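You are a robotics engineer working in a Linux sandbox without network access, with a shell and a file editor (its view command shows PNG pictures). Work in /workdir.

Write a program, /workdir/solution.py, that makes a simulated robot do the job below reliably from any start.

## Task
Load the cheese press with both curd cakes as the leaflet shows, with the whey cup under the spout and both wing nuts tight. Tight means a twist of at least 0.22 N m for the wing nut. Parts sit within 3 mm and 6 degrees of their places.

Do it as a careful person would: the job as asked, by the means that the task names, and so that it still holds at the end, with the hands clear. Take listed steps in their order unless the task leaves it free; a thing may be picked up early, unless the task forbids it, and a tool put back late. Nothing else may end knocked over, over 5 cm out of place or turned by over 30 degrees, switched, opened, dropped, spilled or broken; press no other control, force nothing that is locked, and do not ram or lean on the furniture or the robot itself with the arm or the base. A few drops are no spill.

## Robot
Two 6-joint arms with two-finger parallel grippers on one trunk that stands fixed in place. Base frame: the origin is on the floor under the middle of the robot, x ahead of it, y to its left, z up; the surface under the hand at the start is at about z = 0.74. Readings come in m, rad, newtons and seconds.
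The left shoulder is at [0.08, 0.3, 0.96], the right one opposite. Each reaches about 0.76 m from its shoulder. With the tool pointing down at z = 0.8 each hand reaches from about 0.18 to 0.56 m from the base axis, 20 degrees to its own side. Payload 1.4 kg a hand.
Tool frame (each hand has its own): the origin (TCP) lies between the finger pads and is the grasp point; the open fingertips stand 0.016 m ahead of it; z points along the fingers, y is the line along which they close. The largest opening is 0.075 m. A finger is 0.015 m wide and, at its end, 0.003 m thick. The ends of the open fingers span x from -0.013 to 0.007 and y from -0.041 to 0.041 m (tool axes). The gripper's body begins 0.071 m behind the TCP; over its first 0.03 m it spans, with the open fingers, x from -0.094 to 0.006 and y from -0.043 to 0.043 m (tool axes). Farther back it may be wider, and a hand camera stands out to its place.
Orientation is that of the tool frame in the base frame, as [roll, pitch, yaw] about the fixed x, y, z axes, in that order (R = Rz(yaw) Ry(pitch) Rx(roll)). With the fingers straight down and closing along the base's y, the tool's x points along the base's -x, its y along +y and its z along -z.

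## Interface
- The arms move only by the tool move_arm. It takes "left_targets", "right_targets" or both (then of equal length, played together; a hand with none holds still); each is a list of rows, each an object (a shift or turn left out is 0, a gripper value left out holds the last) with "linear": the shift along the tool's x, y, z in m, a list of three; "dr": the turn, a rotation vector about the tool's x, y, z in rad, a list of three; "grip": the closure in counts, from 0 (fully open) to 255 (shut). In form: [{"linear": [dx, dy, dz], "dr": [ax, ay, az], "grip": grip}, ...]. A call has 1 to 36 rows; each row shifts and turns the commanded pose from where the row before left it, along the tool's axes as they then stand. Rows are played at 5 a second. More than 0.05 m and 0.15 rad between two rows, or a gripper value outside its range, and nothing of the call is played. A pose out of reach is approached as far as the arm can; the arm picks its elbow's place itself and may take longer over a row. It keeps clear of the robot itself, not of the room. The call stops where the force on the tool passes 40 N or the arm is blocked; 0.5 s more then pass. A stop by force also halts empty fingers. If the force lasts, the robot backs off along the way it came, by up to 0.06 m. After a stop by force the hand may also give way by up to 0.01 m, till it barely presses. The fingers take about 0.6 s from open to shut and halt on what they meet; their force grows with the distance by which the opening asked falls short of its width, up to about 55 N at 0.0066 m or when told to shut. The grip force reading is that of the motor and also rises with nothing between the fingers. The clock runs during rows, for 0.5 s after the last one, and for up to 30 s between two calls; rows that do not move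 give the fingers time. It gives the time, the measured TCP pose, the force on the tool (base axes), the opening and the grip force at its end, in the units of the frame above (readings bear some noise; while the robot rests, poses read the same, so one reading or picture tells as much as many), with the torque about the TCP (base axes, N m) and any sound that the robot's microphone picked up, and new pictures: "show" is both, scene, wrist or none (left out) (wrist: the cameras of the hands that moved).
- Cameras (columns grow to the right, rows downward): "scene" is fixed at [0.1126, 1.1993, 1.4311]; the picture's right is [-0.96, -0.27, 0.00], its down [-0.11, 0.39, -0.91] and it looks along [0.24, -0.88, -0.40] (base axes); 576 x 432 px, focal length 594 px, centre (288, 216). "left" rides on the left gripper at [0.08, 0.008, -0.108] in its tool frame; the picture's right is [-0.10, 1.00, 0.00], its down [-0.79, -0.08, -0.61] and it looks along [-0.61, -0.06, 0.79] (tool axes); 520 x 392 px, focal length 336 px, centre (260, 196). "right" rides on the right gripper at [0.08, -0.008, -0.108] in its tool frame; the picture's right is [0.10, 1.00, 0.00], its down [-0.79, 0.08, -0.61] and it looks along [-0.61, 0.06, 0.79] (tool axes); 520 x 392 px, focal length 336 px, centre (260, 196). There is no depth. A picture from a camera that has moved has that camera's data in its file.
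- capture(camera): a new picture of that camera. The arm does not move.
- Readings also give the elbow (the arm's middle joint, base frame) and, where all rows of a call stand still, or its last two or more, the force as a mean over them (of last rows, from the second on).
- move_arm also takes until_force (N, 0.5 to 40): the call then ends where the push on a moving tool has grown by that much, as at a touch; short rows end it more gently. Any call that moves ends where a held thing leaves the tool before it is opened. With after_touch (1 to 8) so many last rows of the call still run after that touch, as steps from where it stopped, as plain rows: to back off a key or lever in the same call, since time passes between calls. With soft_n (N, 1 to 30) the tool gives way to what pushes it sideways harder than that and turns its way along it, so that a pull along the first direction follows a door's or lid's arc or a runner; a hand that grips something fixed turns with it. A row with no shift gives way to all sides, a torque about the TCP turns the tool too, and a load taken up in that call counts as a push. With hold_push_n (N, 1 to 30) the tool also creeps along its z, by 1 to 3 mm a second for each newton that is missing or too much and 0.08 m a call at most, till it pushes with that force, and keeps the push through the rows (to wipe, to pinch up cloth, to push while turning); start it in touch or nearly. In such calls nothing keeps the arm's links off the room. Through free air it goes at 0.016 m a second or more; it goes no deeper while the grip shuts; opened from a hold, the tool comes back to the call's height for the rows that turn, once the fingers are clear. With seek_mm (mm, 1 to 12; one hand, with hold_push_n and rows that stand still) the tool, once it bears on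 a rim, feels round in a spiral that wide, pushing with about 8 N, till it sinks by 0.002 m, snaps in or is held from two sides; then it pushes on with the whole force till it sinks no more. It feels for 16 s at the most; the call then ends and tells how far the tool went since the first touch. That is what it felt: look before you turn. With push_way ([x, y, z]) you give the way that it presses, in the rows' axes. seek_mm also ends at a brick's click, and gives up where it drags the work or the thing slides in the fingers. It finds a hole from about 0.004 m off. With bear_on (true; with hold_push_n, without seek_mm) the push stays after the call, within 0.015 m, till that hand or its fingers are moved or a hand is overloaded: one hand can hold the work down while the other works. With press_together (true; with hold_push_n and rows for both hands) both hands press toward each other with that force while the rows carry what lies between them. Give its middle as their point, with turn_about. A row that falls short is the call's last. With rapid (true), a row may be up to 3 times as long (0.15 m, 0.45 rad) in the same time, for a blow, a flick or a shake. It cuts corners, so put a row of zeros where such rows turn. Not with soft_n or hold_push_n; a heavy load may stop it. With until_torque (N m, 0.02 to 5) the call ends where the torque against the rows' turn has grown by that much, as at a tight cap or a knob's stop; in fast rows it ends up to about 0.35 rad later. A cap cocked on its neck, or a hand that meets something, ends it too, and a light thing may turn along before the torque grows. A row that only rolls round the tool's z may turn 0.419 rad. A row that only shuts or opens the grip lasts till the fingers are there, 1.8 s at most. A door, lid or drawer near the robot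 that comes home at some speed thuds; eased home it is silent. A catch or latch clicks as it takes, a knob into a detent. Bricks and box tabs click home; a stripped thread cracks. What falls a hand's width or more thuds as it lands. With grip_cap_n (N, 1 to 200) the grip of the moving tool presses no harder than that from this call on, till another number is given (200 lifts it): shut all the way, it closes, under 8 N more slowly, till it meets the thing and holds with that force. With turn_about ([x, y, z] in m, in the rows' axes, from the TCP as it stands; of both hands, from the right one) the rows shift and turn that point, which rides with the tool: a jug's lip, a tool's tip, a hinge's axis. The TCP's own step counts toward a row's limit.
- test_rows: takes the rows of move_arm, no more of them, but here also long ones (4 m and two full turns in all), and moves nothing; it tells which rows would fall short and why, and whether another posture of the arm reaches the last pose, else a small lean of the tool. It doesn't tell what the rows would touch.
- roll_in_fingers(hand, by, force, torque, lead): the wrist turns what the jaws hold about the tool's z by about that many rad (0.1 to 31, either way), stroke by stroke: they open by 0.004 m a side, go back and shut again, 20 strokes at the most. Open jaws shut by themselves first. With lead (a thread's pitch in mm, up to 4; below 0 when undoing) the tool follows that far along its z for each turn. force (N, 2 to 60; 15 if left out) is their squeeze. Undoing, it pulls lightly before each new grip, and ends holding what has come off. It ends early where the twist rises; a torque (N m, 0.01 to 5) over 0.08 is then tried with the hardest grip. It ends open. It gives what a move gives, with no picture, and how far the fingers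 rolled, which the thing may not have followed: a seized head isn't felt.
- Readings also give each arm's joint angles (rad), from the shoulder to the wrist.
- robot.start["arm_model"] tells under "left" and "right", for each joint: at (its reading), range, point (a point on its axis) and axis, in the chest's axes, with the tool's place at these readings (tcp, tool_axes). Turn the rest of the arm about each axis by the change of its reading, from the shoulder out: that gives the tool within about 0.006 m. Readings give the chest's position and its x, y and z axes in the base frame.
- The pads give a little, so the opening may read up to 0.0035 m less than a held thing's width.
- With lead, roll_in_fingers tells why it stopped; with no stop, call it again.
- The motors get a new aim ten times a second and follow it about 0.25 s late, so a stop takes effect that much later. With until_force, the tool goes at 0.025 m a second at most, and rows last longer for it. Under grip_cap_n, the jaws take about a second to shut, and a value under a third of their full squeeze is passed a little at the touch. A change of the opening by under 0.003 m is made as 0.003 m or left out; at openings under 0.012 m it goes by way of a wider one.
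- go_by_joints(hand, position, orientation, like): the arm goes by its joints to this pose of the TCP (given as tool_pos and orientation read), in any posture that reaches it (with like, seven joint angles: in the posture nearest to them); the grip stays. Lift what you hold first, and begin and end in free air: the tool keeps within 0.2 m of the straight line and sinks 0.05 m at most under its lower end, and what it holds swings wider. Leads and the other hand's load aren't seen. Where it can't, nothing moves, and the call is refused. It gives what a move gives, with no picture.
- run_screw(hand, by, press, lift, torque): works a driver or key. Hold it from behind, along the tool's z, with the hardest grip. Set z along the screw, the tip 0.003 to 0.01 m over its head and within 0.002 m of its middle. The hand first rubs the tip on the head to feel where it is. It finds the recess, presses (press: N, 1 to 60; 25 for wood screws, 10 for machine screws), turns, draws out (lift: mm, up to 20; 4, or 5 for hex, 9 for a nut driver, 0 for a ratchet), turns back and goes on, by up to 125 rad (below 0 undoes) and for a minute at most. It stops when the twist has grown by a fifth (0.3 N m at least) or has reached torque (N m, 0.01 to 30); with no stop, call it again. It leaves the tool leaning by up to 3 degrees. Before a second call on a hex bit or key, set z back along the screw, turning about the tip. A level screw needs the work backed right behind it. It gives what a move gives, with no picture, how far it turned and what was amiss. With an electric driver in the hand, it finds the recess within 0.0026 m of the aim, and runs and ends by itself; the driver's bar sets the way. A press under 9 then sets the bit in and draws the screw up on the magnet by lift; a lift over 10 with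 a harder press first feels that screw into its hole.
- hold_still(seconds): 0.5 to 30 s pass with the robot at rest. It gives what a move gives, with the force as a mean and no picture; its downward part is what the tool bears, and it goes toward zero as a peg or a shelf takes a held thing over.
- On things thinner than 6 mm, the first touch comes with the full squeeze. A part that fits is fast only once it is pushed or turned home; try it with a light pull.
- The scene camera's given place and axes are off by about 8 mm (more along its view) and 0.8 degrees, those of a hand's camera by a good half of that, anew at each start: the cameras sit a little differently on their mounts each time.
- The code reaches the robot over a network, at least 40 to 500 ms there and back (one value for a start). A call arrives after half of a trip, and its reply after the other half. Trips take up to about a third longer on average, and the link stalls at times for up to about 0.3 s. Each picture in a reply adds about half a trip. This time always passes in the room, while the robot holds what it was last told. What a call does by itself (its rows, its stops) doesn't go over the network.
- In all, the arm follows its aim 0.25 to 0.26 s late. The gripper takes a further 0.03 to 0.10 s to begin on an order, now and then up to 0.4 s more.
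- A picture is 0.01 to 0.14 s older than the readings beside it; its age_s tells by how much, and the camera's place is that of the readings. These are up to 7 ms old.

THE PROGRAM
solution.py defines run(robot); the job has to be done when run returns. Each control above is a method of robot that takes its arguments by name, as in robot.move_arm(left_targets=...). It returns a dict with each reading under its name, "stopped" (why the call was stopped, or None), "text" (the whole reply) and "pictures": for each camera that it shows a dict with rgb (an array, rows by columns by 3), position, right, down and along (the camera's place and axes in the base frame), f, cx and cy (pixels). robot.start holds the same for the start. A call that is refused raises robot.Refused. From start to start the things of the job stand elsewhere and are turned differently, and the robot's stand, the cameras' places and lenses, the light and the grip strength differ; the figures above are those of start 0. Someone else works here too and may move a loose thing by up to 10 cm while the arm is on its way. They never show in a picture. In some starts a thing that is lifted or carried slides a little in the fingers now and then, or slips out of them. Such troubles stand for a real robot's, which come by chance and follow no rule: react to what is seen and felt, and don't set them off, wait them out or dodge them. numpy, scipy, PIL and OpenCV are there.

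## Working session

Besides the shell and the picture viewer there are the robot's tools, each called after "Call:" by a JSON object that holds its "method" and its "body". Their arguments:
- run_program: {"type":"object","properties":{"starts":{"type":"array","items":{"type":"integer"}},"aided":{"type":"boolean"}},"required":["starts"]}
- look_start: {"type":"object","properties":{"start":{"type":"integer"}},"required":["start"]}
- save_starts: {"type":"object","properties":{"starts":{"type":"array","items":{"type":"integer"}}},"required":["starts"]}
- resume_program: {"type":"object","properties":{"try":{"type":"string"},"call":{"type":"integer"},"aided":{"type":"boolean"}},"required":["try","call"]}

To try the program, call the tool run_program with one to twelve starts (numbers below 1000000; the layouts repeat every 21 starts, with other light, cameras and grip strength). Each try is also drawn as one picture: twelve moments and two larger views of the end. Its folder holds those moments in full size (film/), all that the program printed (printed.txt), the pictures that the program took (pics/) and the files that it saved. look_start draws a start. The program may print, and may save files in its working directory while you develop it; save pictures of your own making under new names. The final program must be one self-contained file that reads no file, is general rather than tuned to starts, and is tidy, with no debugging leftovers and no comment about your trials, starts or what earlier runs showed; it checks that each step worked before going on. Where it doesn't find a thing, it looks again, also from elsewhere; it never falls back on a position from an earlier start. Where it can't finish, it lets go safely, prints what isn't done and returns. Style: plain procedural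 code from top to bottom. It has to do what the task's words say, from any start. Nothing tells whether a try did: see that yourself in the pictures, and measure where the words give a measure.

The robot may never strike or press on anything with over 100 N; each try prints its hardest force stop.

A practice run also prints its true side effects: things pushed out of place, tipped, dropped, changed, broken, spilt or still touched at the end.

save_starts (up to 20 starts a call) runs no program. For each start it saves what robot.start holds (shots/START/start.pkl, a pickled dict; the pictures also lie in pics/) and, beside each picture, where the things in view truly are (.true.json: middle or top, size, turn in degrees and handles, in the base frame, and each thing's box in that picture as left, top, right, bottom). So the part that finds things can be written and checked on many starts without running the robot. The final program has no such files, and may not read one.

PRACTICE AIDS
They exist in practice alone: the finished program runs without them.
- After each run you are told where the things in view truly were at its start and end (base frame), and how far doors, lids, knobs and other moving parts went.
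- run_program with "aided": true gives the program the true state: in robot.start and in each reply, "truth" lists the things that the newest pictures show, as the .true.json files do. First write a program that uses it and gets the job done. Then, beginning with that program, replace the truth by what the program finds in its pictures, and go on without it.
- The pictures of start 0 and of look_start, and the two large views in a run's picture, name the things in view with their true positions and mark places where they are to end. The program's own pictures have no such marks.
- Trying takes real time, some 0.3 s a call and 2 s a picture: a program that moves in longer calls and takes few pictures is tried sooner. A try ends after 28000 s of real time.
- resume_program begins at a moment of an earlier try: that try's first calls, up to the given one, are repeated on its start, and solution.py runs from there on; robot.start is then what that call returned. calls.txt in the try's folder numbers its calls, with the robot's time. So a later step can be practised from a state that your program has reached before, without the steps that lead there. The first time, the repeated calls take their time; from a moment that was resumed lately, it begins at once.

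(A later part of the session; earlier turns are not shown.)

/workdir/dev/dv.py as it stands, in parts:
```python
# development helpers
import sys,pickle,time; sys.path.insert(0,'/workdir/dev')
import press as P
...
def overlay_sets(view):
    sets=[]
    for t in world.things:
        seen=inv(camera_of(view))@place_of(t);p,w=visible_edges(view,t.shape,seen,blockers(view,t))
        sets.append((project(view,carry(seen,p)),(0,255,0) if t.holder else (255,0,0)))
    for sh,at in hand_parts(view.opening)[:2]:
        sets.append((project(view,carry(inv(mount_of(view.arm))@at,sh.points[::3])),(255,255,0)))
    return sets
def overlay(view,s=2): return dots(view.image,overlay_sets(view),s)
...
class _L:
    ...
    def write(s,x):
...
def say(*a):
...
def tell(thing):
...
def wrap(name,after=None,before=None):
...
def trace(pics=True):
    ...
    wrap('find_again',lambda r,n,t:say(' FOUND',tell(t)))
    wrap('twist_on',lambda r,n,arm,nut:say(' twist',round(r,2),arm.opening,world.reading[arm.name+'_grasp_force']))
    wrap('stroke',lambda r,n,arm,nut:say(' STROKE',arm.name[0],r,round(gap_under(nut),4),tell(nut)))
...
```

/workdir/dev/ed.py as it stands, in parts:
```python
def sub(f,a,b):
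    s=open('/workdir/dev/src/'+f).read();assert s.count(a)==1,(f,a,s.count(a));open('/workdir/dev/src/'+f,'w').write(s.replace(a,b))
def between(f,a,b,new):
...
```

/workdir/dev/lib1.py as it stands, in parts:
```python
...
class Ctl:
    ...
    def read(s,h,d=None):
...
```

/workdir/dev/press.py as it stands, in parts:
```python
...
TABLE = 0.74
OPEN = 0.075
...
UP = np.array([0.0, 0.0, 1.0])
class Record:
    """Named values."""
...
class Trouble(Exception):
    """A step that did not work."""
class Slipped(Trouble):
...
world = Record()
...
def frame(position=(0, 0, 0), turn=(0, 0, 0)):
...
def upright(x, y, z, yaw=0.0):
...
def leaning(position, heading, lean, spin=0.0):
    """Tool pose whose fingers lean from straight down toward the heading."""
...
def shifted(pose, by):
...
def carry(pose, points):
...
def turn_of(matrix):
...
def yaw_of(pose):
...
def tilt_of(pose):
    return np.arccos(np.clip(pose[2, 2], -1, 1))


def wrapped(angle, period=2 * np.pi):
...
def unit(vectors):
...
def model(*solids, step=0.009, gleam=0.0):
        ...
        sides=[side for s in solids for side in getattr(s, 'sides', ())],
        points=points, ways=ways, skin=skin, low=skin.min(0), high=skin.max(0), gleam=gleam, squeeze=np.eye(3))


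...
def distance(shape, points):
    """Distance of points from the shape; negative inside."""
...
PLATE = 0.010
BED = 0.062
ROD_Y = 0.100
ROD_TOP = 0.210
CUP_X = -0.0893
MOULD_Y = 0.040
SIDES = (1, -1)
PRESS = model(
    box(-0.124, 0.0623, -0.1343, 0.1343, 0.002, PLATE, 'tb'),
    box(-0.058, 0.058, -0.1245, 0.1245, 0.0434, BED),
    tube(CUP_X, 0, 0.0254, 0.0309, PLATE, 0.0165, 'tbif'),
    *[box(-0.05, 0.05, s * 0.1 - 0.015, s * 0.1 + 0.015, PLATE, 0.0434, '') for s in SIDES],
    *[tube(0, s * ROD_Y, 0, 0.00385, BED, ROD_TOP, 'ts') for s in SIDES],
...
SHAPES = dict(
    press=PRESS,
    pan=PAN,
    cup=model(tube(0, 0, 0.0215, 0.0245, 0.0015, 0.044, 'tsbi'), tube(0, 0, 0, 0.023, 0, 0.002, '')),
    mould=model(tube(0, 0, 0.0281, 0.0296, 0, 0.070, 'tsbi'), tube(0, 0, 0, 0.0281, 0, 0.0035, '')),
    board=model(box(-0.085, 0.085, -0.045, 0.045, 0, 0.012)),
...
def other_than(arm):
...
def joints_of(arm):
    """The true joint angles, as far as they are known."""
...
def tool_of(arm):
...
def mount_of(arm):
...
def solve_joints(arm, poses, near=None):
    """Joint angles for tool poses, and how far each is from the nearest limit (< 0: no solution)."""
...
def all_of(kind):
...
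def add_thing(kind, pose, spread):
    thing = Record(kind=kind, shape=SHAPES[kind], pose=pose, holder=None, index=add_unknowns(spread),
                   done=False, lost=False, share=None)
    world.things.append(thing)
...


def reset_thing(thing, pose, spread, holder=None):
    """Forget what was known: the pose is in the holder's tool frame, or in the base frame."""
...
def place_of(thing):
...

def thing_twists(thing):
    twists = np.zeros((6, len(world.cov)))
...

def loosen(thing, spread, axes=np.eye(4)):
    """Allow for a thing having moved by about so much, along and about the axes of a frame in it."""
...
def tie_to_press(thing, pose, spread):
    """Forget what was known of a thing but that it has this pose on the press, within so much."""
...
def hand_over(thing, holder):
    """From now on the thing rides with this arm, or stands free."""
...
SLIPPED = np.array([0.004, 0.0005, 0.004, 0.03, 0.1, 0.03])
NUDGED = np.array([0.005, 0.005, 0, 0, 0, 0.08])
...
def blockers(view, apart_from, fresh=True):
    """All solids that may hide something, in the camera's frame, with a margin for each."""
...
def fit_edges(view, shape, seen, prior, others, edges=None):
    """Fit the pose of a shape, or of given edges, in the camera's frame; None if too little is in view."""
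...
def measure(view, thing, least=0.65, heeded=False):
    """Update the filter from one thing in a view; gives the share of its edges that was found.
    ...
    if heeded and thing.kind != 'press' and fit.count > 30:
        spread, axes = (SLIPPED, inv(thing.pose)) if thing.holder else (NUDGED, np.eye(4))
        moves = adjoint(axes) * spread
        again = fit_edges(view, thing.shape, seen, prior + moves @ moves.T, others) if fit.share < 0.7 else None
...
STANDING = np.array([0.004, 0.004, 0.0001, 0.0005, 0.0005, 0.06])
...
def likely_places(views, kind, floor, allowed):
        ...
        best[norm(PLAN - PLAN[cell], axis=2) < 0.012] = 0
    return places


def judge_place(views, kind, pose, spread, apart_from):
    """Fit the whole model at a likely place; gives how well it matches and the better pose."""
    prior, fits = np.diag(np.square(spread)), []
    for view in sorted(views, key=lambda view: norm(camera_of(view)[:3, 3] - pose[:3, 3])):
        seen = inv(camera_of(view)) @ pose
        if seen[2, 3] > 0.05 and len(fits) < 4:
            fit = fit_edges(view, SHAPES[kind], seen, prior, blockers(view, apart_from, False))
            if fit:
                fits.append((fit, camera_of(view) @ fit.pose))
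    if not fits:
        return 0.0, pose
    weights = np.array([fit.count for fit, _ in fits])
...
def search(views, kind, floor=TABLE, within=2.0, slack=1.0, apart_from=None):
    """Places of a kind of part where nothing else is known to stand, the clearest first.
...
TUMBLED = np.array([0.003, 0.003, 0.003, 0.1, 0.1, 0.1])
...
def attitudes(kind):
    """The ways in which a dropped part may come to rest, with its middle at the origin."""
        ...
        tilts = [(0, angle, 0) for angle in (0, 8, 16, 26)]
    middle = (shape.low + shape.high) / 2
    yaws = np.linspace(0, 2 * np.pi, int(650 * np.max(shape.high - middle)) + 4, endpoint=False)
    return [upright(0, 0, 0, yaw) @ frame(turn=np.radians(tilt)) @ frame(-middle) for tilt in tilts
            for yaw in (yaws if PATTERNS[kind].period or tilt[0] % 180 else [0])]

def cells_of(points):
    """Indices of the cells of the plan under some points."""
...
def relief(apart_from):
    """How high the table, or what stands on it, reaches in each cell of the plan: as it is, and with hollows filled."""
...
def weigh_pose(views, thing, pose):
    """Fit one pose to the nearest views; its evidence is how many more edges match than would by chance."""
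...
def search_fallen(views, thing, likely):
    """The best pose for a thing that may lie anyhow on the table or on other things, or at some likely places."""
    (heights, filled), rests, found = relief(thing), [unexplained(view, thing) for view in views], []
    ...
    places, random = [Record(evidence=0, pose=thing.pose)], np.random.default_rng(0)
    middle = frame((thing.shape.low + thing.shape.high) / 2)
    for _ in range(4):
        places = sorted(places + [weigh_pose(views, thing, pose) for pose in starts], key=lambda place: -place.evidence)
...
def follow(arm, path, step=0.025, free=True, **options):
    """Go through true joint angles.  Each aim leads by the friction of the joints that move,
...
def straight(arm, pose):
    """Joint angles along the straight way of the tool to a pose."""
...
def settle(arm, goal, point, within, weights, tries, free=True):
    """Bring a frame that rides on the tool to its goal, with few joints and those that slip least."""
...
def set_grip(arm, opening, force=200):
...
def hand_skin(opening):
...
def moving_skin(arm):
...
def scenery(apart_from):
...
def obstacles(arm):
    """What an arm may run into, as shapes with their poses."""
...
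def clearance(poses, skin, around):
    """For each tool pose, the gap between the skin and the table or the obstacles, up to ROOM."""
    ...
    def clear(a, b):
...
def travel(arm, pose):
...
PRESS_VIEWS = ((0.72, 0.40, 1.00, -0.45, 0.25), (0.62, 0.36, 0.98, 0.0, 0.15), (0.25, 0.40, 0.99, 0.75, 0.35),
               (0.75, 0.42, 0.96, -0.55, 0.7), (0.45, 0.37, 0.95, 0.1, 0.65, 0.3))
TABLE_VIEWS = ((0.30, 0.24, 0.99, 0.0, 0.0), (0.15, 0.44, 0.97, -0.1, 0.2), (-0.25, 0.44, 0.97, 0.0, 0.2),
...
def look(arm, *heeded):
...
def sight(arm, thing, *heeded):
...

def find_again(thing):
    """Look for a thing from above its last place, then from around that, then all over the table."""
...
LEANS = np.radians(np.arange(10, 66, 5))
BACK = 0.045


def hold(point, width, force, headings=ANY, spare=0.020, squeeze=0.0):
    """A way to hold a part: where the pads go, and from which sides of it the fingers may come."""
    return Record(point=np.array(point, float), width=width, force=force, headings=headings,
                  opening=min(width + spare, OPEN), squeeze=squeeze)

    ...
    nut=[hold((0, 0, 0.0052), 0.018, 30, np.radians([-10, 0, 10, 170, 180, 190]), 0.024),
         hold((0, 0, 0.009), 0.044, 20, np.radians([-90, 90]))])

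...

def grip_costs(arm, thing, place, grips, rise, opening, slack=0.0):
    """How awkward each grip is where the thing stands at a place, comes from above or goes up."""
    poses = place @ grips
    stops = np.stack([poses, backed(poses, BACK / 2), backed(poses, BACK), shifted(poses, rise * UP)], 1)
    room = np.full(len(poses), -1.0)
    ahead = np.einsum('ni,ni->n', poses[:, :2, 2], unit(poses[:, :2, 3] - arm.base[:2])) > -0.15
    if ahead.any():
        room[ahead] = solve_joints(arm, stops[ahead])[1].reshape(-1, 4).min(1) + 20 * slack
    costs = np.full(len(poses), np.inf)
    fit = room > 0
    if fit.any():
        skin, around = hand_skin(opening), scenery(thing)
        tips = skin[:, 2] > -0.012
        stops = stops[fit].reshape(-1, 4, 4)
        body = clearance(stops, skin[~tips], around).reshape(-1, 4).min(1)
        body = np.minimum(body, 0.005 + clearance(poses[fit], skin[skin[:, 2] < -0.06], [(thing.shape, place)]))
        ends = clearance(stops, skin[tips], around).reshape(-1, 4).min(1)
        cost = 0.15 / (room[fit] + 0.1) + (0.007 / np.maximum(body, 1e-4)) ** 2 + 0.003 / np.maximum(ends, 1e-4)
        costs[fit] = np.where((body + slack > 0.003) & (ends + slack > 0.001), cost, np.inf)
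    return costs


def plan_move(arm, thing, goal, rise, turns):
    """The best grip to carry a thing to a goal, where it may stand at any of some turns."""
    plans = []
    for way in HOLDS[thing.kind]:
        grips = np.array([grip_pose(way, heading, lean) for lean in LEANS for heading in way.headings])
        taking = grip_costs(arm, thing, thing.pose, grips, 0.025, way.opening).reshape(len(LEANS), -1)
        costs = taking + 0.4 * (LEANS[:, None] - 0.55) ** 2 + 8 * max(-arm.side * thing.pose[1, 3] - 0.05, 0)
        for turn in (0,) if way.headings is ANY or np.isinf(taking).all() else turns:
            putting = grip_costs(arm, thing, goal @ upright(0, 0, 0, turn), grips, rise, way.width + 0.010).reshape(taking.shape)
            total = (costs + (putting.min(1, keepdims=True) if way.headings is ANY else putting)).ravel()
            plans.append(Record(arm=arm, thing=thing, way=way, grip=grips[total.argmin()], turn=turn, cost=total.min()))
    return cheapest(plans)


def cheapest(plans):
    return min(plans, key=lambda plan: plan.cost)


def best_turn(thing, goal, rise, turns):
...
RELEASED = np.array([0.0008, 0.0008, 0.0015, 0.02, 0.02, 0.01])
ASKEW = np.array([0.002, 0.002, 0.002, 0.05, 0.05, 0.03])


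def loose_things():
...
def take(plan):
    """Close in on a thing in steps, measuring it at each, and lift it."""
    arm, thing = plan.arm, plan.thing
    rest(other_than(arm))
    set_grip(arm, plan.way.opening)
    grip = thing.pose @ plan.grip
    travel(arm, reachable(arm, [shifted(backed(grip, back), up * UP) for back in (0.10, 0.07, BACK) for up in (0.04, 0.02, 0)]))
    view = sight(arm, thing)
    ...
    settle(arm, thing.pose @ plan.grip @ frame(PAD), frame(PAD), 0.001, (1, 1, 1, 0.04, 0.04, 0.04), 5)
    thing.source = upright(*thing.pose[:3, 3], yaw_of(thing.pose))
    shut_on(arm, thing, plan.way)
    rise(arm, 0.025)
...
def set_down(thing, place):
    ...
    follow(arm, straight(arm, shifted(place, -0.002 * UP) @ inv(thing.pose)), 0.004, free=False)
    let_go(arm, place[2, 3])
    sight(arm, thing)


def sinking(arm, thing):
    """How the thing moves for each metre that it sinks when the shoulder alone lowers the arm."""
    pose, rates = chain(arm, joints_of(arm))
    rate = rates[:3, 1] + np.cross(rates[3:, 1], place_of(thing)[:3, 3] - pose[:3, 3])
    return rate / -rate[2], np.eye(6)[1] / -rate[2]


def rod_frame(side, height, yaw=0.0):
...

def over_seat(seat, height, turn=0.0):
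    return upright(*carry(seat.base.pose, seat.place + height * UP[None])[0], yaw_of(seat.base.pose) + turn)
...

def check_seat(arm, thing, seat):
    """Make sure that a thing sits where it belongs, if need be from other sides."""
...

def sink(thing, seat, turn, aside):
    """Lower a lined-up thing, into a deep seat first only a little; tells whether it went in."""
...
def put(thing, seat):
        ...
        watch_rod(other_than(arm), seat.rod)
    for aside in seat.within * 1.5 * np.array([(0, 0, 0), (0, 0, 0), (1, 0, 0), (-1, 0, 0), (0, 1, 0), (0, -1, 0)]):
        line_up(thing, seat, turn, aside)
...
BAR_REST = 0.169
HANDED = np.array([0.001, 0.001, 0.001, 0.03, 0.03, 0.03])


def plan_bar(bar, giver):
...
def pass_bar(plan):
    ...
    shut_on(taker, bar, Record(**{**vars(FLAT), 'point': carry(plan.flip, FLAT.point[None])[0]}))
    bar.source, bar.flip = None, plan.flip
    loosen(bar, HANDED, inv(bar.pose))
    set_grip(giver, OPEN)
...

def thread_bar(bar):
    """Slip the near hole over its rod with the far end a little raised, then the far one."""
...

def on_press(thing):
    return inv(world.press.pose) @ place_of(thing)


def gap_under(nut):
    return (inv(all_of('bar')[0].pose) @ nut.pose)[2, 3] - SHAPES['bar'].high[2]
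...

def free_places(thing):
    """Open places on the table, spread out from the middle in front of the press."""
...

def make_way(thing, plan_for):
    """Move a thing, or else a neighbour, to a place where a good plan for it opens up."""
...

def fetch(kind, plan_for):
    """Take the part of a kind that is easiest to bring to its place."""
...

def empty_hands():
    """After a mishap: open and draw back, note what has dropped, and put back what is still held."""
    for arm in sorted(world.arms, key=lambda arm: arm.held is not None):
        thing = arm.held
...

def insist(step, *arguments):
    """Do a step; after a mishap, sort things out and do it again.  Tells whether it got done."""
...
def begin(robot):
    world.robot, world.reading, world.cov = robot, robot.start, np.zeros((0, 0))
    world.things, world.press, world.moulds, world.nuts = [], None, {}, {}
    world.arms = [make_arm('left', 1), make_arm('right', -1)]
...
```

```bash
cd /workdir; cp -r dev/src dev/src_v5; cat > /tmp/e1.py <<'EOF'
import sys; sys.path.insert(0,'/workdir/dev')
from ed import *
# ---- vision: nudges in world axes
sub('40_vision.py',"""        spread, axes = (SLIPPED, inv(thing.pose)) if thing.holder else (NUDGED, np.eye(4))
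""","""        spread, axes = (SLIPPED, inv(thing.pose)) if thing.holder else (NUDGED, frame(turn=-turn_of(thing.pose)))
""")
sub('30_arm.py',"done=False, lost=False, share=None)","done=False, lost=False, share=None, source=pose[:3, 3])")
sub('30_arm.py',"""def thing_twists(thing):""","""def middle_of(thing):
    return carry(place_of(thing), thing.shape.middle[None])[0]


def thing_twists(thing):""")
sub('20_shapes.py',"""        points=points, ways=ways, skin=skin, low=skin.min(0), high=skin.max(0), gleam=gleam, squeeze=np.eye(3))""",
"""        points=points, ways=ways, skin=skin, low=skin.min(0), high=skin.max(0),
        middle=(skin.min(0) + skin.max(0)) / 2, gleam=gleam, squeeze=np.eye(3))""")
sub('10_head.py',"return np.arccos(np.clip(pose[2, 2], -1, 1))","return np.arccos(np.clip(pose[..., 2, 2], -1, 1))")

# ---- fallen
f='47_fallen.py'
sub(f,"""    middle = (shape.low + shape.high) / 2
    yaws = np.linspace(0, 2 * np.pi, int(650 * np.max(shape.high - middle)) + 4, endpoint=False)
    return [upright(0, 0, 0, yaw) @ frame(turn=np.radians(tilt)) @ frame(-middle) for tilt in tilts
""","""    yaws = np.linspace(0, 2 * np.pi, int(650 * np.max(shape.high - shape.middle)) + 4, endpoint=False)
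    return [upright(0, 0, 0, yaw) @ frame(turn=np.radians(tilt)) @ frame(-shape.middle) for tilt in tilts
""")
s=open('/workdir/dev/src/'+f).read()
import re
s=re.sub(r'\brests\b','scans',s)
s=re.sub(r'(?<!come to )\brest\b','scan',s)
s=s.replace("    middle = frame((thing.shape.low + thing.shape.high) / 2)\n","    middle = frame(thing.shape.middle)\n")
s=s.replace('"""The best pose for a thing that may lie anyhow on the table or on other things, or at some likely places."""','"""Poses for a thing that may lie anyhow on the table, on other things or at some likely places; the best first."""')
s=s.replace("""    return places
""","""    return places


def search_fingers(view, thing):
    \"\"\"Find a held thing that has swivelled between the pads.\"\"\"
    arm, spread = thing.holder, np.r_[0.003, 0.003, 0.003, 0.06, 0.06, 0.06]
    poses = [frame(PAD, (0, angle, 0)) @ frame(-PAD) @ thing.pose for angle in np.arange(-1.65, 1.7, 0.15)]
    fits = [fit_edges(view, thing.shape, inv(mount_of(arm)) @ pose, np.diag(spread ** 2), blockers(view, thing))
            for pose in poses]
    best = max(filter(None, fits), key=lambda fit: fit.count * (fit.share - 0.48), default=None)
    if best and best.share > 0.6:
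        reset_thing(thing, mount_of(arm) @ best.pose, spread / 2, arm)
        measure(view, thing, 0.5)
""")
open('/workdir/dev/src/'+f,'w').write(s)

# ---- looking again
between('60_look.py','def find_again(thing):',None,'''def confirm(arm, thing, pose, views):
    """Look closely, from two sides, at a pose where a thing seems to lie."""
    before, shares = thing.pose, []
    reset_thing(thing, pose, TUMBLED)
    for aside in (0.35, -0.35):
        try:
            travel(arm, overlook(arm, middle_of(thing), aside, 0.2))
        except Trouble:
            continue
        views.append(look(arm, thing))
        shares.append(thing.share or 0)
    thing.lost = max(shares, default=0) < 0.65 or min(shares) < 0.5
    if thing.lost:
        reset_thing(thing, before, STANDING)
    return not thing.lost


def arm_near(point):
    """The arm on the side of a point; the other one gets out of the way."""
    arm = world.arms[int(point[1] < 0)]
    rest(other_than(arm))
    return arm


def spot_fallen(thing, views):
    """Search views for a thing that may have toppled, or dropped onto the press."""
    likely = [place.pose for floor in floors_for(thing.kind) for place in search(views, thing.kind, floor, apart_from=thing)[:2]]
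    for seat in open_seats(thing.kind).values():
        likely.append(over_seat(seat, 0))
        if seat.base.kind == 'mould':
            likely += [shifted(attitude, over_seat(seat, seat.mouth + thing.shape.middle[2] / 2)[:3, 3])
                       for attitude in attitudes(thing.kind) if tilt_of(attitude) < 1.2]
    places = search_fallen(views, thing, likely)
    for _ in range(2):
        if places and places[0].evidence > 12:
            pose = places[0].pose
            if confirm(arm_near(pose[:3, 3]), thing, pose, views):
                return True
            places = [weigh_pose(views, thing, place.pose) for place in places[:24]]
            places.sort(key=lambda place: -place.evidence)
    return False


def find_again(thing):
    """Look for a thing over its last place and the way it came, then around these, then all over the table."""
    last, first, views = thing.pose[:3, 3], thing.source, []
    middle, heights = (last + first) / 2, relief(thing)[1]
    stations = [(last, 0), (middle, 0.45), (first, -0.45), (last + (0.09, 0, 0), -0.4), (middle + (-0.09, 0, 0), 0.4),
                (middle + (0, 0.12, 0), 0), (middle + (0, -0.12, 0), 0)]
    for count, (point, aside) in enumerate(stations):
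        arm = arm_near(point)
        try:
            set_grip(arm, OPEN)
            travel(arm, overlook(arm, np.r_[point[:2], heights[cells_of(point)]], aside, 0.3))
        except Trouble:
            continue
        views.append(look(arm, thing))
        thing.lost = (thing.share or 0) < 0.7
        if not thing.lost or spot(thing, views, norm((last - first)[:2]) + 0.16 + 0.04 * count, 0.64):
            return
        if count in (2, 6) and spot_fallen(thing, views):
            return
    for arm in world.arms:
        rest(arm)
    views += survey(PRESS_VIEWS + TABLE_VIEWS)
    if not spot(thing, views, 2.0, 0.6) and not spot_fallen(thing, views):
        raise Trouble(f'the {thing.kind} cannot be found')


''')

# ---- grips
f='70_plan.py'
sub(f,'''def hold(point, width, force, headings=ANY, spare=0.020, squeeze=0.0):
    """A way to hold a part: where the pads go, and from which sides of it the fingers may come."""
    return Record(point=np.array(point, float), width=width, force=force, headings=headings,
''','''def hold(point, width, force, headings=ANY, spare=0.020, squeeze=0.0, leans=LEANS):
    """A way to hold a part: where the pads go, and from which sides of it the fingers may come."""
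    return Record(point=np.array(point, float), width=width, force=force, headings=headings, leans=leans,
''')
sub(f,'''         hold((0, 0, 0.009), 0.044, 20, np.radians([-90, 90]))])''','''         hold((0, 0, 0.009), 0.044, 20, np.radians([-90, 90])),
         hold((0, 0, 0.0144), 0.043, 20, ANY[np.abs(np.sin(ANY)) > 0.9], leans=np.radians(np.arange(60, 111, 5)))])''')
between(f,'def grip_costs(','def cheapest(','''def grip_costs(arm, thing, place, grips, rise, opening, slack=0.0):
    """How awkward each grip is where the thing stands at a place, comes from above or goes up.
    There may be many places for one grip instead."""
    poses = place @ grips
    stops = np.stack([poses, backed(poses, BACK / 2), backed(poses, BACK), shifted(poses, rise * UP)], 1)
    room = np.full(len(poses), -1.0)
    outward = np.einsum('nij,ni->jn', poses[:, :2, :3], unit(poses[:, :2, 3] - arm.base[:2]))
    natural = ((outward[2] > -0.15) | (outward[0] < -0.3)) & (poses[:, 2, 2] < 0.35)
    if natural.any():
        room[natural] = solve_joints(arm, stops[natural])[1].reshape(-1, 4).min(1) + 20 * slack
    costs = np.full(len(poses), np.inf)
    fit = room > 0
    if fit.any():
        skin, around = hand_skin(opening), scenery(thing)
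        tips = skin[:, 2] > -0.012
        stops, aloft = stops[fit].reshape(-1, 4, 4), frame(2 * UP)
        body = clearance(stops, skin[~tips], around).reshape(-1, 4).min(1)
        own = clearance(aloft @ (inv(place) @ poses)[fit], skin[skin[:, 2] < -0.06], [(thing.shape, aloft)])
        body = np.minimum(body, 0.005 + own)
        ends = clearance(stops, skin[tips], around).reshape(-1, 4).min(1)
        cost = 0.15 / (room[fit] + 0.1) + (0.007 / np.maximum(body, 1e-4)) ** 2 + 0.003 / np.maximum(ends, 1e-4)
        costs[fit] = np.where((body + slack > 0.003) & (ends + slack > 0.001), cost, np.inf)
    return costs


def taking_costs(arm, thing, way, leans):
    """All grips of one way, lean by lean, and how awkward they are where the thing is now."""
    grips = np.array([grip_pose(way, heading, lean) for lean in leans for heading in way.headings])
    costs = grip_costs(arm, thing, thing.pose, grips, 0.025, way.opening).reshape(len(leans), -1)
    return grips, costs + 8 * max(-arm.side * thing.pose[1, 3] - 0.05, 0)


def plan_move(arm, thing, goal, rise, turns):
    """The best grip to carry a thing to a goal, where it may stand at any of some turns."""
    plans = []
    for way in HOLDS[thing.kind]:
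        grips, costs = taking_costs(arm, thing, way, way.leans)
        costs += 0.4 * (way.leans[:, None] - 0.55) ** 2
        for turn in (0,) if way.headings is ANY or np.isinf(costs).all() else turns:
            putting = grip_costs(arm, thing, goal @ upright(0, 0, 0, turn), grips, rise, way.width + 0.010).reshape(costs.shape)
            total = (costs + (putting.min(1, keepdims=True) if way.headings is ANY else putting)).ravel()
            plans.append(Record(arm=arm, thing=thing, way=way, grip=grips[total.argmin()], turn=turn, cost=total.min()))
    return cheapest(plans)


def plan_pick_up(thing):
    """The best grip on a fallen thing: as near as can be to one with which it can be stood up."""
    plans, leans = [], np.radians(np.arange(-175, 180, 5))
    for arm in world.arms:
        for way in HOLDS[thing.kind]:
            grips, costs = taking_costs(arm, thing, way, leans)
            total = (costs + 10 * np.maximum(np.abs(leans[:, None] - 0.15) - 0.75, 0)).ravel()
            plans.append(Record(arm=arm, thing=thing, way=way, grip=grips[total.argmin()], cost=total.min()))
    return cheapest(plans)


def free_places(thing):
    """Open places on the table, spread out from the middle in front of the press."""
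    grid = np.array([(x, y, TABLE + 0.005) for x in np.arange(0.30, 0.56, 0.03) for y in np.arange(-0.51, 0.52, 0.03)])
    gaps = np.min([distance(shape, carry(inv(at), grid)) for shape, at in scenery(thing)], axis=0)
    gaps -= norm(thing.shape.skin[:, :2], axis=1).max()
    places = []
    for k in np.argsort(norm(grid[:, :2] - (0.33, 0), axis=1) - 4 * np.minimum(gaps, 0.05)):
        if gaps[k] > 0.02 and all(norm(grid[k] - place[:3, 3]) > 0.1 for place in places):
            places.append(upright(*grid[k, :2], TABLE))
    return places[:10]


def resting_pose(thing):
    """Where on the table to let go of a held thing: so that it stands, if the grip allows,
    or else lies low and crosswise to the arm."""
    arm, leans = thing.holder, np.radians(np.arange(-50, 66, 5))
    poses = np.array([leaning((0, 0, 0), heading, lean) @ thing.pose for heading in ANY[::2] for lean in leans])
    middles = carry(poses, thing.shape.middle[None])[:, 0]
    lowest, tilts = carry(poses, thing.shape.skin)[..., 2].min(1), tilt_of(poses)
    poses = shifted(poses, -np.c_[middles[:, :2], lowest])
    poses = np.array([shifted(poses, place[:3, 3]) for place in free_places(thing)])
    lengthwise = np.abs((poses[..., :2, 2] * unit(poses[..., :2, 3] - arm.base[:2])).sum(-1))
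    costs = np.where(tilts < TIPS_BACK, 12 * tilts, 20 + 3 * tilts + 400 * (middles[:, 2] - lowest) + 3 * lengthwise)
    costs += [grip_costs(arm, thing, at, inv(thing.pose), 0.02, arm.way.width + 0.010, 0.001) for at in poses]
    costs += 4 * np.abs(poses[..., 1, 3])
    if np.isinf(costs).all():
        raise Trouble(f'there is nowhere to put the {thing.kind} down')
    return poses.reshape(-1, 4, 4)[costs.argmin()]


''')
sub(f,"BACK = 0.045\n","BACK = 0.045\nTIPS_BACK = 0.42  # a part that is let go with less tilt ends upright\n")

# ---- handling
f='80_handle.py'
sub(f,"    thing.source = upright(*thing.pose[:3, 3], yaw_of(thing.pose))\n","    thing.source = thing.pose[:3, 3]\n")
sub(f,"""    let_go(arm, place[2, 3])
    sight(arm, thing)
""","""    let_go(arm, place[2, 3])
    thing.source = place[:3, 3]
    if tilt_of(place) > TIPS_BACK:
        loosen(thing, TUMBLED)
    elif tilt_of(place) > 0.02:
        reset_thing(thing, upright(*thing.pose[:2, 3], TABLE, yaw_of(thing.pose)), STANDING)
    look(arm, thing)
    thing.lost = not thing.share
    if thing.lost:
        find_again(thing)
""")
sub(f,'''def over_seat(seat, height, turn=0.0):''','''def open_seats(kind):
    """The empty seats for a kind of part, by their side of the press."""
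    press, placed, seats = world.press, world.placed, {}
    if kind == 'cup':
        seats[0] = seat_in(press, (CUP_X, 0, PLATE), 0.0065, -0.004, 0.0006, play=0.002)
    if kind == 'pan':
        seats[0] = seat_in(press, (0, 0, BED), 0.008, -0.004, 0.0007, front=0.065, turns=(0,))
    for side in SIDES:
        if kind == 'mould' and ('pan', 0) in placed:
            seats[side] = seat_in(placed['pan', 0], (0, side * MOULD_Y, 0.004), 0.004, -0.004, 0.0006)
        if kind == 'cake' and ('mould', side) in placed:
            seats[side] = seat_in(placed['mould', side], (0, 0, 0.0035), 0.0665, 0.0405, 0.001, play=0.004)
        if kind == 'follower' and ('cake', side) in placed:
            seats[side] = seat_in(placed['mould', side], (0, 0, 0.049), 0.021, 0.001, 0.0008, play=0.002)
        if kind == 'nut':
            seats[side] = seat_in(press, (0, side * ROD_Y, THREAD_START), ROD_TOP - THREAD_START, -0.004, 0.0005,
                                  play=0.002, turns=ANY[::2], rod=side)
    return {side: seat for side, seat in seats.items() if (kind, side) not in placed}


def over_seat(seat, height, turn=0.0):''')
between(f,'def check_seat(','def sink(','''def sits_in(thing, seat):
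    miss = inv(over_seat(seat, 0)) @ thing.pose
    turned = abs(yaw_of(miss)) if len(seat.turns) == 1 else 0
    return not thing.lost and norm(miss[:3, 3]) < 0.003 + seat.play and max(tilt_of(miss), turned) < 0.09


def check_seat(arm, thing, seat):
    """Make sure that a thing sits where it belongs, if need be from other sides."""
    look(arm, thing, seat.base)
    for aside in (0, 0.4, -0.4):
        if not thing.share:
            loosen(thing, ASKEW * abs(aside))
            travel(arm, overlook(arm, thing.pose[:3, 3] + thing.shape.high[2] * UP, aside, 0.2))
            look(arm, thing, seat.base)
    thing.lost, thing.source = not thing.share, thing.pose[:3, 3]
    if not sits_in(thing, seat):
        raise Trouble(f'the {thing.kind} does not sit in its place')


''')
sub(f,"ASKEW = np.array([0.002, 0.002, 0.002, 0.05, 0.05, 0.03])\n","""ASKEW = np.array([0.002, 0.002, 0.002, 0.05, 0.05, 0.03])
ASIDE = np.array([(0, 0, 0), (0, 0, 0), (1, 0, 0), (-1, 0, 0), (0, 1, 0), (0, -1, 0), (2, 0, 0), (-2, 0, 0)])
""")
sub(f,"    for aside in seat.within * 1.5 * np.array([(0, 0, 0), (0, 0, 0), (1, 0, 0), (-1, 0, 0), (0, 1, 0), (0, -1, 0)]):","    for aside in 1.5 * seat.within * ASIDE:")

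# ---- bar
f='84_bar.py'
sub(f,"    bar.source, bar.flip = None, plan.flip\n","    bar.flip = plan.flip\n")
between(f,'def thread_bar(bar):',None,'''def hole_of(bar, side):
    """The frame, in the held bar, of the hole for the rod on one side."""
    return bar.flip @ frame((side * bar.holder.side * ROD_Y, 0, 0))


def hole_height(bar, side):
    return (on_press(bar) @ hole_of(bar, side))[2, 3] - ROD_TOP


def bar_pose(bar, height, slope, aside, skew=0.0):
    """The bar with its near hole so high over the top of its rod, and its far end raised."""
    side = bar.holder.side
    near = rod_frame(side, ROD_TOP + height, side * np.pi / 2 + skew) @ frame(turn=(0, slope, 0))
    return shifted(near, aside) @ inv(hole_of(bar, side))


def see_bar(bar):
    look(other_than(bar.holder), bar)
    look(bar.holder, bar)


def ease_bar(bar, pose, step):
    follow(bar.holder, straight(bar.holder, pose @ inv(bar.pose)), step, free=False)
    see_bar(bar)


def onto_near_rod(bar):
    """Slip the near hole over its rod; gives how far aside from where it was seen it went on."""
    arm, hole, weights = bar.holder, hole_of(bar, bar.holder.side), (1, 1, 0.4, 0.06, 0.015, 0.05)
    for aside in 0.0009 * ASIDE:
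        for _ in range(5):
            see_bar(bar)
            goal = bar_pose(bar, 0, 0.035, aside - 0.0025 * sinking(arm, bar)[0]) @ hole
            if settle(arm, goal, bar.pose @ hole, 0.0004, weights, 0):
                break
            settle(arm, goal, bar.pose @ hole, 0.0005, weights, 4)
        follow(arm, [joints_of(arm) + sinking(arm, bar)[1] * (hole_height(bar, arm.side) + 0.005)], 0.004, free=False)
        see_bar(bar)
        if hole_height(bar, arm.side) < -0.0025:
            return aside
        rise(arm, 0.008)
    raise Trouble('the bar does not go over the first rod')


def onto_far_rod(bar, aside):
    """Swing the bar about the near rod and lower its far hole; gives the skew at which that went on."""
    arm, hole, weights = bar.holder, hole_of(bar, -bar.holder.side), (1, 0.3, 0.3, 0.05, 0.015, 0.15)
    for skew in 0.0045 * np.array([0, 0, 1, -1, 2, -2]):
        for _ in range(4):
            goal = bar_pose(bar, -0.005, 0.035, aside, skew) @ hole
            if settle(arm, goal, bar.pose @ hole, 0.0005, weights, 0):
                break
            settle(arm, goal, bar.pose @ hole, 0.0005, weights, 3, False)
            see_bar(bar)
        ease_bar(bar, bar_pose(bar, -0.007, -0.005, aside, skew), 0.002)
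        if hole_height(bar, -arm.side) < -0.003:
            return skew
        ease_bar(bar, bar_pose(bar, -0.005, 0.04, aside, skew), 0.004)
    raise Trouble('the bar does not go over the second rod')


def thread_bar(bar):
    """Put the bar over both rods, down onto the followers."""
    arm, watcher = bar.holder, other_than(bar.holder)
    rest(watcher)
    travel(arm, bar_pose(bar, 0.018, 0.035, 0) @ inv(bar.pose))
    watch_rod(watcher, -arm.side)
    aside = onto_near_rod(bar)
    skew = onto_far_rod(bar, aside)
    ease_bar(bar, bar_pose(bar, BAR_REST - ROD_TOP - 0.001, 0, aside, skew), 0.004)
    if max(hole_height(bar, side) for side in SIDES) > BAR_REST - ROD_TOP + 0.012:
        raise Trouble('the bar jams on the rods')
    lying = upright(0, 0, BAR_REST, arm.side * np.pi / 2) @ bar.flip
    let_go(arm, rod_frame(0, BAR_REST)[2, 3])
    tie_to_press(bar, lying, ON_RODS)
    look(watcher, bar)
    sight(arm, bar)
    if on_press(bar)[2, 3] + ROD_Y * tilt_of(on_press(bar)) > BAR_REST + 0.006:
        raise Trouble('the bar does not lie on the followers')


''')
sub(f,"HANDED = np.array([0.001, 0.001, 0.001, 0.03, 0.03, 0.03])\n","HANDED = np.array([0.001, 0.001, 0.001, 0.03, 0.03, 0.03])\nON_RODS = np.array([0.0005, 0.0005, 0.0015, 0.01, 0.015, 0.004])\n")
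sub('86_nuts.py','''def on_press(thing):
    return inv(world.press.pose) @ place_of(thing)


''','')
sub('30_arm.py','''def middle_of(thing):''','''def on_press(thing):
    return inv(world.press.pose) @ place_of(thing)


def middle_of(thing):''')

# ---- job
f='90_job.py'
between(f,'def free_places(','def make_way(','')
between(f,'def fetch(','def insist(','''def has_fallen(thing):
    return tilt_of(thing.pose) > 0.15 or thing.pose[2, 3] > TABLE + 0.02 or distance(PRESS, on_press(thing)[None, :3, 3]) < 0.008


def fetch(kind, plan_for):
    """Take the part of a kind that is easiest to bring to its place, but first one that has fallen."""
    parts = [thing for thing in loose_things() if thing.kind == kind]
    plan = cheapest([plan_for(thing) for thing in list(filter(has_fallen, parts)) or parts])
    thing = plan.thing
    for _ in range(3):
        if plan.cost > AWKWARD and has_fallen(thing):
            take(plan_pick_up(thing))
            set_down(thing, resting_pose(thing))
            plan = plan_for(thing)
    if plan.cost > AWKWARD:
        make_way(thing, plan_for)
        plan = plan_for(thing)
    take(plan)
    return plan


def note_seated(kind):
    """Count as done the parts of a kind that are seen to sit in their seats."""
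    for side, seat in open_seats(kind).items():
        for thing in loose_things():
            if thing.kind == kind and sits_in(thing, seat):
                world.placed[kind, side], thing.done = thing, True


def load(kind, side):
    note_seated(kind)
    seat = open_seats(kind).get(side)
    if seat:
        goal, arms = over_seat(seat, seat.lowest), [arm for arm in world.arms if arm.side != -seat.rod]
        plan = fetch(kind, lambda part: cheapest([plan_move(arm, part, goal, seat.rise, seat.turns) for arm in arms]))
        put(plan.thing, seat)
        note_seated(kind)


def load_bar():
    bar = all_of('bar')[0]
    if not bar.holder:
        pass_bar(fetch('bar', lambda part: cheapest([plan_bar(part, arm) for arm in world.arms])))
    thread_bar(bar)
    bar.done = True


STEPS = [('finding the parts', find_parts), ('the cup', load, 'cup', 0), ('the pan', load, 'pan', 0),
         ('the right mould', load, 'mould', -1), ('the left mould', load, 'mould', 1),
         ('the left cake', load, 'cake', 1), ('the right cake', load, 'cake', -1),
         ('the left follower', load, 'follower', 1), ('the right follower', load, 'follower', -1),
         ('the bar', load_bar), ('the right nut', load, 'nut', -1), ('the left nut', load, 'nut', 1),
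         ('tightening the nuts', tighten_nuts)]


def still_holds(arm):
    """Feel whether a hand has its part; one that is gone counts as lost."""
    thing = arm.held
    if thing:
        set_grip(arm, 0, arm.way.force)
    if thing and arm.opening < 0.6 * arm.way.width:
        hand_over(thing, None)
        reset_thing(thing, upright(*thing.pose[:2, 3], TABLE, yaw_of(thing.pose)), STANDING)
        thing.lost = True
    return arm.held is not None


def empty_hands(keep_bar):
    """After a mishap: open and draw back, note what has dropped, and put down what is still held."""
    for arm in sorted(world.arms, key=lambda arm: arm.held is not None):
        if still_holds(arm):
            thing = arm.held
            rise(arm, 0.045)
            view = look(arm, thing)
            if not thing.share:
                search_fingers(view, thing)
            if not (keep_bar and arm.way.width == FLAT.width):
                rest(other_than(arm))
                set_down(thing, resting_pose(thing))
        elif clearance(tool_of(arm)[None], moving_skin(arm), obstacles(arm))[0] < 0.02:
            set_grip(arm, max(arm.opening, 0.06))
            draw_back(arm)


''')
sub(f,"""                empty_hands()
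            for thing""","""                empty_hands(step is load_bar)
            for thing""")
sub(f,"""    empty_hands()
    for arm in world.arms:
        rest""","""    empty_hands(False)
    for arm in world.arms:
        rest""")
sub(f,"world.things, world.press, world.moulds, world.nuts = [], None, {}, {}","world.things, world.press, world.placed = [], None, {}")
sub('80_handle.py',"""    arm, thing = plan.arm, plan.thing
    rest(other_than(arm))
""","""    arm, thing = plan.arm, plan.thing
    if np.isinf(plan.cost):
        raise Trouble(f'there is no way to take the {thing.kind}')
    rest(other_than(arm))
""")
EOF
python3 /tmp/e1.py && python3 - <<'EOF'
s=open('/workdir/dev/dv.py').read()
s=s.replace("""    for t in world.things:
        if not t.holder: t.shape=SHAPES[t.kind]
""","""    for t in world.things:
        if not t.holder: t.shape=SHAPES[t.kind]
        if np.shape(getattr(t,'source',None))!=(3,): t.source=t.pose[:3,3]
    if not hasattr(world,'placed'):
        world.placed={(t.kind,0 if t.kind in('cup','pan') else int(np.sign(on_press(t)[1,3]))):t for t in world.things if t.done and t.kind!='bar'}
""")
s=s.replace("""    wrap('twist_on',""","""    wrap('search_fallen',lambda r,n,v,t,l:say(' FALLEN',len(v),'views',[(round(float(p.evidence)),(carry(p.pose,t.shape.middle[None])[0]*1e3).round().astype(int).tolist(),round(np.degrees(tilt_of(p.pose)))) for p in r[:2]+[q for q in r if norm((q.pose-r[0].pose)[:3,3])>0.04][:2]]))
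    wrap('confirm',lambda r,n,a,t,*x:say(' CONFIRM',r,tell(t)))
    wrap('search_fingers',lambda r,n,v,t:say(' SWIVEL',tell(t)))
    wrap('resting_pose',lambda r,n,t:say(' RESTING',(r[:3,3]*1e3).round(),'tilt',round(np.degrees(tilt_of(r))),'hand z',(r@inv(t.pose))[:3,2]))
    wrap('onto_near_rod',lambda r,n,t:say(' NEAR',r));wrap('onto_far_rod',lambda r,n,*t:say(' FAR',r))
    wrap('twist_on',""")
open('/workdir/dev/dv.py','w').write(s)
EOF
sh dev/build.sh; python3 -c "
import sys; sys.path.insert(0,'dev'); import press"; python3 -m pyflakes dev/press.py 2>&1 | head; cat dev/t_plan.py | head -30
```

```text
python3.13: No module named pyflakes
import sys,pickle,glob; sys.path.insert(0,'/workdir/dev')
from dv import *
def layout(n):
    st=pickle.load(open(f'/workdir/shots/{n}/start.pkl','rb'));init(st)
    for a in world.arms: a.errors[:]=0;a.q=solve_joints(a,around_shoulder(a,*REST))[0][0]
    tr={}
    for f in glob.glob(f'/workdir/shots/{n}/pics/*.true.json'):
        d=json.load(open(f))
        for t in (d if isinstance(d,list) else d.get('things',d)):
            if t['name'] in NAMES: tr[t['name'],tuple(t['centre'])]=t
    world.press=add_thing('press',upright(.59 if n==14 else .537,.05*(n in(2,4,10,18)),TABLE),STANDING)
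    for t in tr.values(): add_thing(*true_pose(t),STANDING)
out=[]
def take(p): out.append(desc(p));t=p.thing;t.holder=p.arm;p.arm.way=p.way;t.pose=inv(p.grip)
def put(t,seat):
    turn=best_turn(t,over_seat(seat,seat.lowest),seat.rise,seat.turns);h=over_seat(seat,0,turn)@inv(t.pose);out[-1]+='>%d'%np.degrees(np.arctan2(h[1,2],h[0,2]));t.holder=None;t.pose=over_seat(seat,0,turn)
def set_down(t,place): t.holder=None;t.pose=place;out[-1]+=' MOVED to %s'%place[:2,3]
def thread(t): t.holder=None;t.pose=rod_frame(0,BAR_REST,np.pi/2)
P.take,P.put,P.set_down,P.pass_bar,P.thread_bar=take,put,set_down,lambda p:0,thread
if __name__=='__main__':
  for n in map(int,sys.argv[1:]):
    layout(n);out.clear();t0=time.time()
    for name,f,*a in STEPS[1:-1]:
        try: f(*a)
        except (Trouble,ValueError) as e: out.append('FAIL '+str(e));break
    print(n,' | '.join(out),round(time.time()-t0),flush=True)
```

```bash
cd /workdir; grep -c "" dev/press.py; grep -n "def resting_pose\|def onto_far_rod\|def still_holds\|def spot_fallen" dev/press.py; grep -n "FALLEN" dev/dv.py | cut -c1-80
```

```text
2192
1368:def spot_fallen(thing, views):
1517:def resting_pose(thing):
1866:def onto_far_rod(bar, aside):
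2127:def still_holds(arm):
110:    wrap('search_fallen',lambda r,n,v,t,l:say(' FALLEN',len(v),'views',[(rou
```

```bash
cd /workdir/dev; nproc; cat > t_up.py <<'EOF'
from t_plan import *
def hand(p): return '(%d,%d)'%(np.degrees(np.arccos(-p[2,2])),np.degrees(np.arctan2(p[1,2],p[0,2])))
def take(p):
    if np.isinf(p.cost): raise Trouble('no way')
    g=inv(p.thing.pose)@(p.thing.pose@p.grip);out.append('%s %.1f %s lam%d'%(p.arm.name[0],p.cost,hand(p.thing.pose@p.grip),np.degrees(np.arctan2(-p.grip[2,0],-p.grip[2,2]))));t=p.thing;t.holder=p.arm;p.arm.way=p.way;t.pose=inv(p.grip)
def lying(t,x,y,yaw,tilt):
    p=upright(0,0,0,yaw)@frame(turn=(np.radians(tilt),0,0));m=carry(p,t.shape.middle[None])[0]
    return shifted(p,(x-m[0],y-m[1],TABLE-carry(p,t.shape.skin)[:,2].min()))
def set_down(t,place):
    h=place@inv(t.pose);t.holder=None;tl=tilt_of(place);out[-1]+=' ->%s %s tilt%d'%((place[:2,3]*1e3).round(),hand(h),np.degrees(tl))
    if tl<TIPS_BACK: t.pose=upright(*place[:2,3],TABLE,yaw_of(place))
    else:
        m=carry(place,t.shape.middle[None])[0];t.pose=lying(t,m[0],m[1],np.arctan2(place[1,2],place[0,2])+np.pi/2,ON_SIDE[t.kind])
P.take,P.set_down=take,set_down
if __name__=='__main__':
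  kind,tilt,side=sys.argv[1],float(sys.argv[2]),int(sys.argv[3])
  layout(0)
  for name,f,*a in STEPS[1:-1]:
    if a==[kind,side]: break
    f(*a)
  t=[t for t in loose_things() if t.kind==kind][0];rnd=np.random.default_rng(1)
  for k in range(int(sys.argv[4])):
    out.clear();t0=time.time();t.holder=None;t.done=False;world.placed.pop((kind,side),0)
    sgn=1 if kind in('cup','mould') else -1
    while 1:
        x,y,yaw=rnd.uniform(.3,.58),sgn*rnd.uniform(-.1,.4),rnd.uniform(-3.14,3.14)
        t.pose=lying(t,x,y,yaw,tilt)
        if min(distance(s,carry(inv(at)@t.pose,t.shape.skin)).min() for s,at in scenery(t))>0.015: break
    try: load(kind,side)
    except Trouble as e: out.append('FAIL '+str(e))
    print(kind,tilt,'%.2f %.2f top%d:'%(x,y,np.degrees(wrapped(yaw-np.pi/2))),' | '.join(out),'%ds'%(time.time()-t0),flush=True)
EOF
export OMP_NUM_THREADS=1 OPENBLAS_NUM_THREADS=1; (timeout 500 python3 t_up.py mould 90 1 10 > /tmp/u1.txt 2>&1 & timeout 500 python3 t_up.py nut 125 1 8 > /tmp/u2.txt 2>&1 & timeout 500 python3 t_up.py follower 110 -1 8 > /tmp/u3.txt 2>&1 & timeout 500 python3 t_up.py cake 90 -1 8 > /tmp/u4.txt 2>&1; wait); cat /tmp/u[1-4].txt
```

```text
2
mould 90.0 0.44 0.38 top141: l 2.0 (36,-51) lam54>0 2s
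mould 90.0 0.31 0.28 top-76: l 1.1 (26,83) lam65>-9 2s
mould 90.0 0.39 0.29 top-160: l 4.6 (44,54) lam-54 ->[332.   3.] (49,-120) tilt5 | r 1.0 (40,69) lam40>70 17s
mould 90.0 0.36 0.03 top0: l 6.6 (9,-179) lam80 ->[332.  12.] (59,-100) tilt20 | r 0.9 (40,69) lam40>70 17s
mould 90.0 0.57 0.26 top-75: l 6.2 (14,60) lam80 ->[332.  12.] (59,-100) tilt20 | r 0.9 (39,70) lam40>70 17s
mould 90.0 0.52 0.21 top60: l 1.3 (31,-83) lam65>-9 2s
mould 90.0 0.31 0.16 top-104: l 1.1 (24,75) lam65>-9 2s
mould 90.0 0.32 0.22 top36: l 1.2 (26,-122) lam65>-10 2s
mould 90.0 0.34 0.31 top-24: l 1.4 (26,135) lam65>-9 2s
mould 90.0 0.54 0.34 top-100: l 1.2 (26,59) lam65>-9 2s
nut 125.0 0.44 -0.38 top141: r 9.8 (40,-38) lam-85 ->[322.   7.] (4,140) tilt90 | r 11.7 (15,139) lam110 ->[338.  -7.] (20,140) tilt90 | r 13.6 (0,-113) lam125 ->[336. -10.] (35,119) tilt89 | FAIL no way 33s
nut 125.0 0.36 -0.03 top0: r 13.9 (0,100) lam125 ->[336. -10.] (35,119) tilt89 | l 9.1 (45,-59) lam-80 ->[322.  -7.] (9,-140) tilt90 | l 11.7 (14,-140) lam110 ->[338.   7.] (20,-140) tilt90 | FAIL no way 34s
nut 125.0 0.57 -0.26 top-75: r 14.0 (0,36) lam125 ->[336. -10.] (35,119) tilt89 | l 9.1 (45,-59) lam-80 ->[322.  -7.] (9,-140) tilt90 | l 11.7 (14,-140) lam110 ->[338.   7.] (20,-140) tilt90 | FAIL no way 25s
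nut 125.0 0.52 -0.21 top60: r 18.0 (25,60) lam150 ->[337.  -6.] (25,140) tilt125 | r 13.6 (0,-113) lam125 ->[336. -10.] (35,119) tilt89 | l 9.1 (45,-59) lam-80 ->[322.  -7.] (9,-140) tilt90 | FAIL no way 22s
nut 125.0 0.35 0.06 top37: l 11.8 (15,-142) lam110 ->[338.   7.] (20,-140) tilt90 | l 13.6 (0,-45) lam125 ->[336.  10.] (35,-119) tilt89 | r 9.1 (45,60) lam-80 ->[322.   7.] (9,140) tilt90 | FAIL no way 23s
nut 125.0 0.54 -0.34 top-100: r 8.1 (34,79) lam90 ->[322.   7.] (0,-40) tilt90 | r 11.7 (14,139) lam110 ->[338.  -7.] (20,140) tilt90 | r 13.6 (0,-113) lam125 ->[336. -10.] (35,119) tilt89 | FAIL no way 18s
nut 125.0 0.38 0.10 top-37: l 14.1 (0,67) lam125 ->[336.  10.] (35,-119) tilt89 | r 9.1 (45,60) lam-80 ->[322.   7.] (9,140) tilt90 | r 11.7 (14,139) lam110 ->[338.  -7.] (20,140) tilt90 | FAIL no way 21s
nut 125.0 0.50 -0.32 top-168: r 9.1 (45,11) lam-80 ->[322.   7.] (9,140) tilt90 | r 11.7 (14,139) lam110 ->[338.  -7.] (20,140) tilt90 | r 13.6 (0,-113) lam125 ->[336. -10.] (35,119) tilt89 | FAIL no way 19s
follower 110.0 0.36 -0.03 top0: r 10.4 (29,95) lam105 ->[311.  16.] (4,140) tilt110 | r 5.8 (40,109) lam75 ->[328. 111.] (54,80) tilt19 | l 0.8 (45,-88) lam45>-30 27s
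follower 110.0 0.57 -0.26 top-75: r 6.9 (26,82) lam85 ->[310.  17.] (19,140) tilt105 | r 5.8 (40,109) lam75 ->[328. 111.] (54,80) tilt19 | l 0.8 (45,-88) lam45>-30 26s
follower 110.0 0.52 -0.21 top60: r 13.1 (13,100) lam120 ->[311.  16.] (9,-39) tilt110 | r 5.8 (40,109) lam75 ->[328. 111.] (54,80) tilt19 | l 0.8 (45,-88) lam45>-30 22s
follower 110.0 0.35 0.06 top37: l 7.1 (38,-89) lam85 ->[311. -16.] (24,-140) tilt110 | l 5.8 (40,-109) lam75 ->[332.   9.] (54,-99) tilt19 | r 0.8 (39,98) lam40>0 21s
follower 110.0 0.50 -0.32 top-168: r 5.7 (50,11) lam-59 ->[333.  -6.] (45,120) tilt14 | r 0.8 (40,100) lam40>0 6s
follower 110.0 0.35 -0.09 top-155: r 9.9 (42,71) lam-80 ->[311.  16.] (29,140) tilt110 | r 5.8 (40,109) lam75 ->[328. 111.] (54,80) tilt19 | l 0.8 (45,-88) lam45>-30 14s
follower 110.0 0.30 -0.03 top-118: r 6.5 (49,85) lam-65 ->[335.  -8.] (45,120) tilt20 | r 0.8 (40,98) lam40>0 7s
follower 110.0 0.50 -0.23 top-114: r 5.6 (34,65) lam75 ->[328. 111.] (54,80) tilt20 | l 0.8 (45,-90) lam45>-29 7s
cake 90.0 0.36 -0.03 top0: r 7.0 (4,-179) lam85 ->[337. -11.] (50,119) tilt35 | l 1.9 (50,-68) lam-40 ->[330.   0.] (39,-120) tilt0 | l 1.2 (45,-100) lam45>-39 28s
cake 90.0 0.57 -0.26 top-75: r 2.6 (35,74) lam59>0 1s
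cake 90.0 0.52 -0.21 top60: r 10.2 (17,93) lam105 ->[313.  14.] (15,-39) tilt90 | r 1.6 (31,103) lam65>10 15s
cake 90.0 0.35 0.06 top37: l 2.3 (38,-95) lam65>-19 2s
cake 90.0 0.35 -0.09 top-155: l 6.8 (4,24) lam85 ->[332.  11.] (54,-100) tilt30 | l 1.9 (31,43) lam65>-19 15s
cake 90.0 0.30 -0.03 top-118: r 3.2 (52,88) lam-45 ->[330.   0.] (45,100) tilt0 | l 1.2 (45,-100) lam45>-40 12s
cake 90.0 0.50 -0.23 top-114: r 2.7 (52,49) lam-40 ->[330.  -0.] (40,100) tilt0 | l 1.2 (45,-100) lam45>-40 13s
cake 90.0 0.54 -0.22 top21: r 8.5 (11,-41) lam95 ->[313.  14.] (4,-40) tilt90 | r 1.6 (31,103) lam65>10 11s
```

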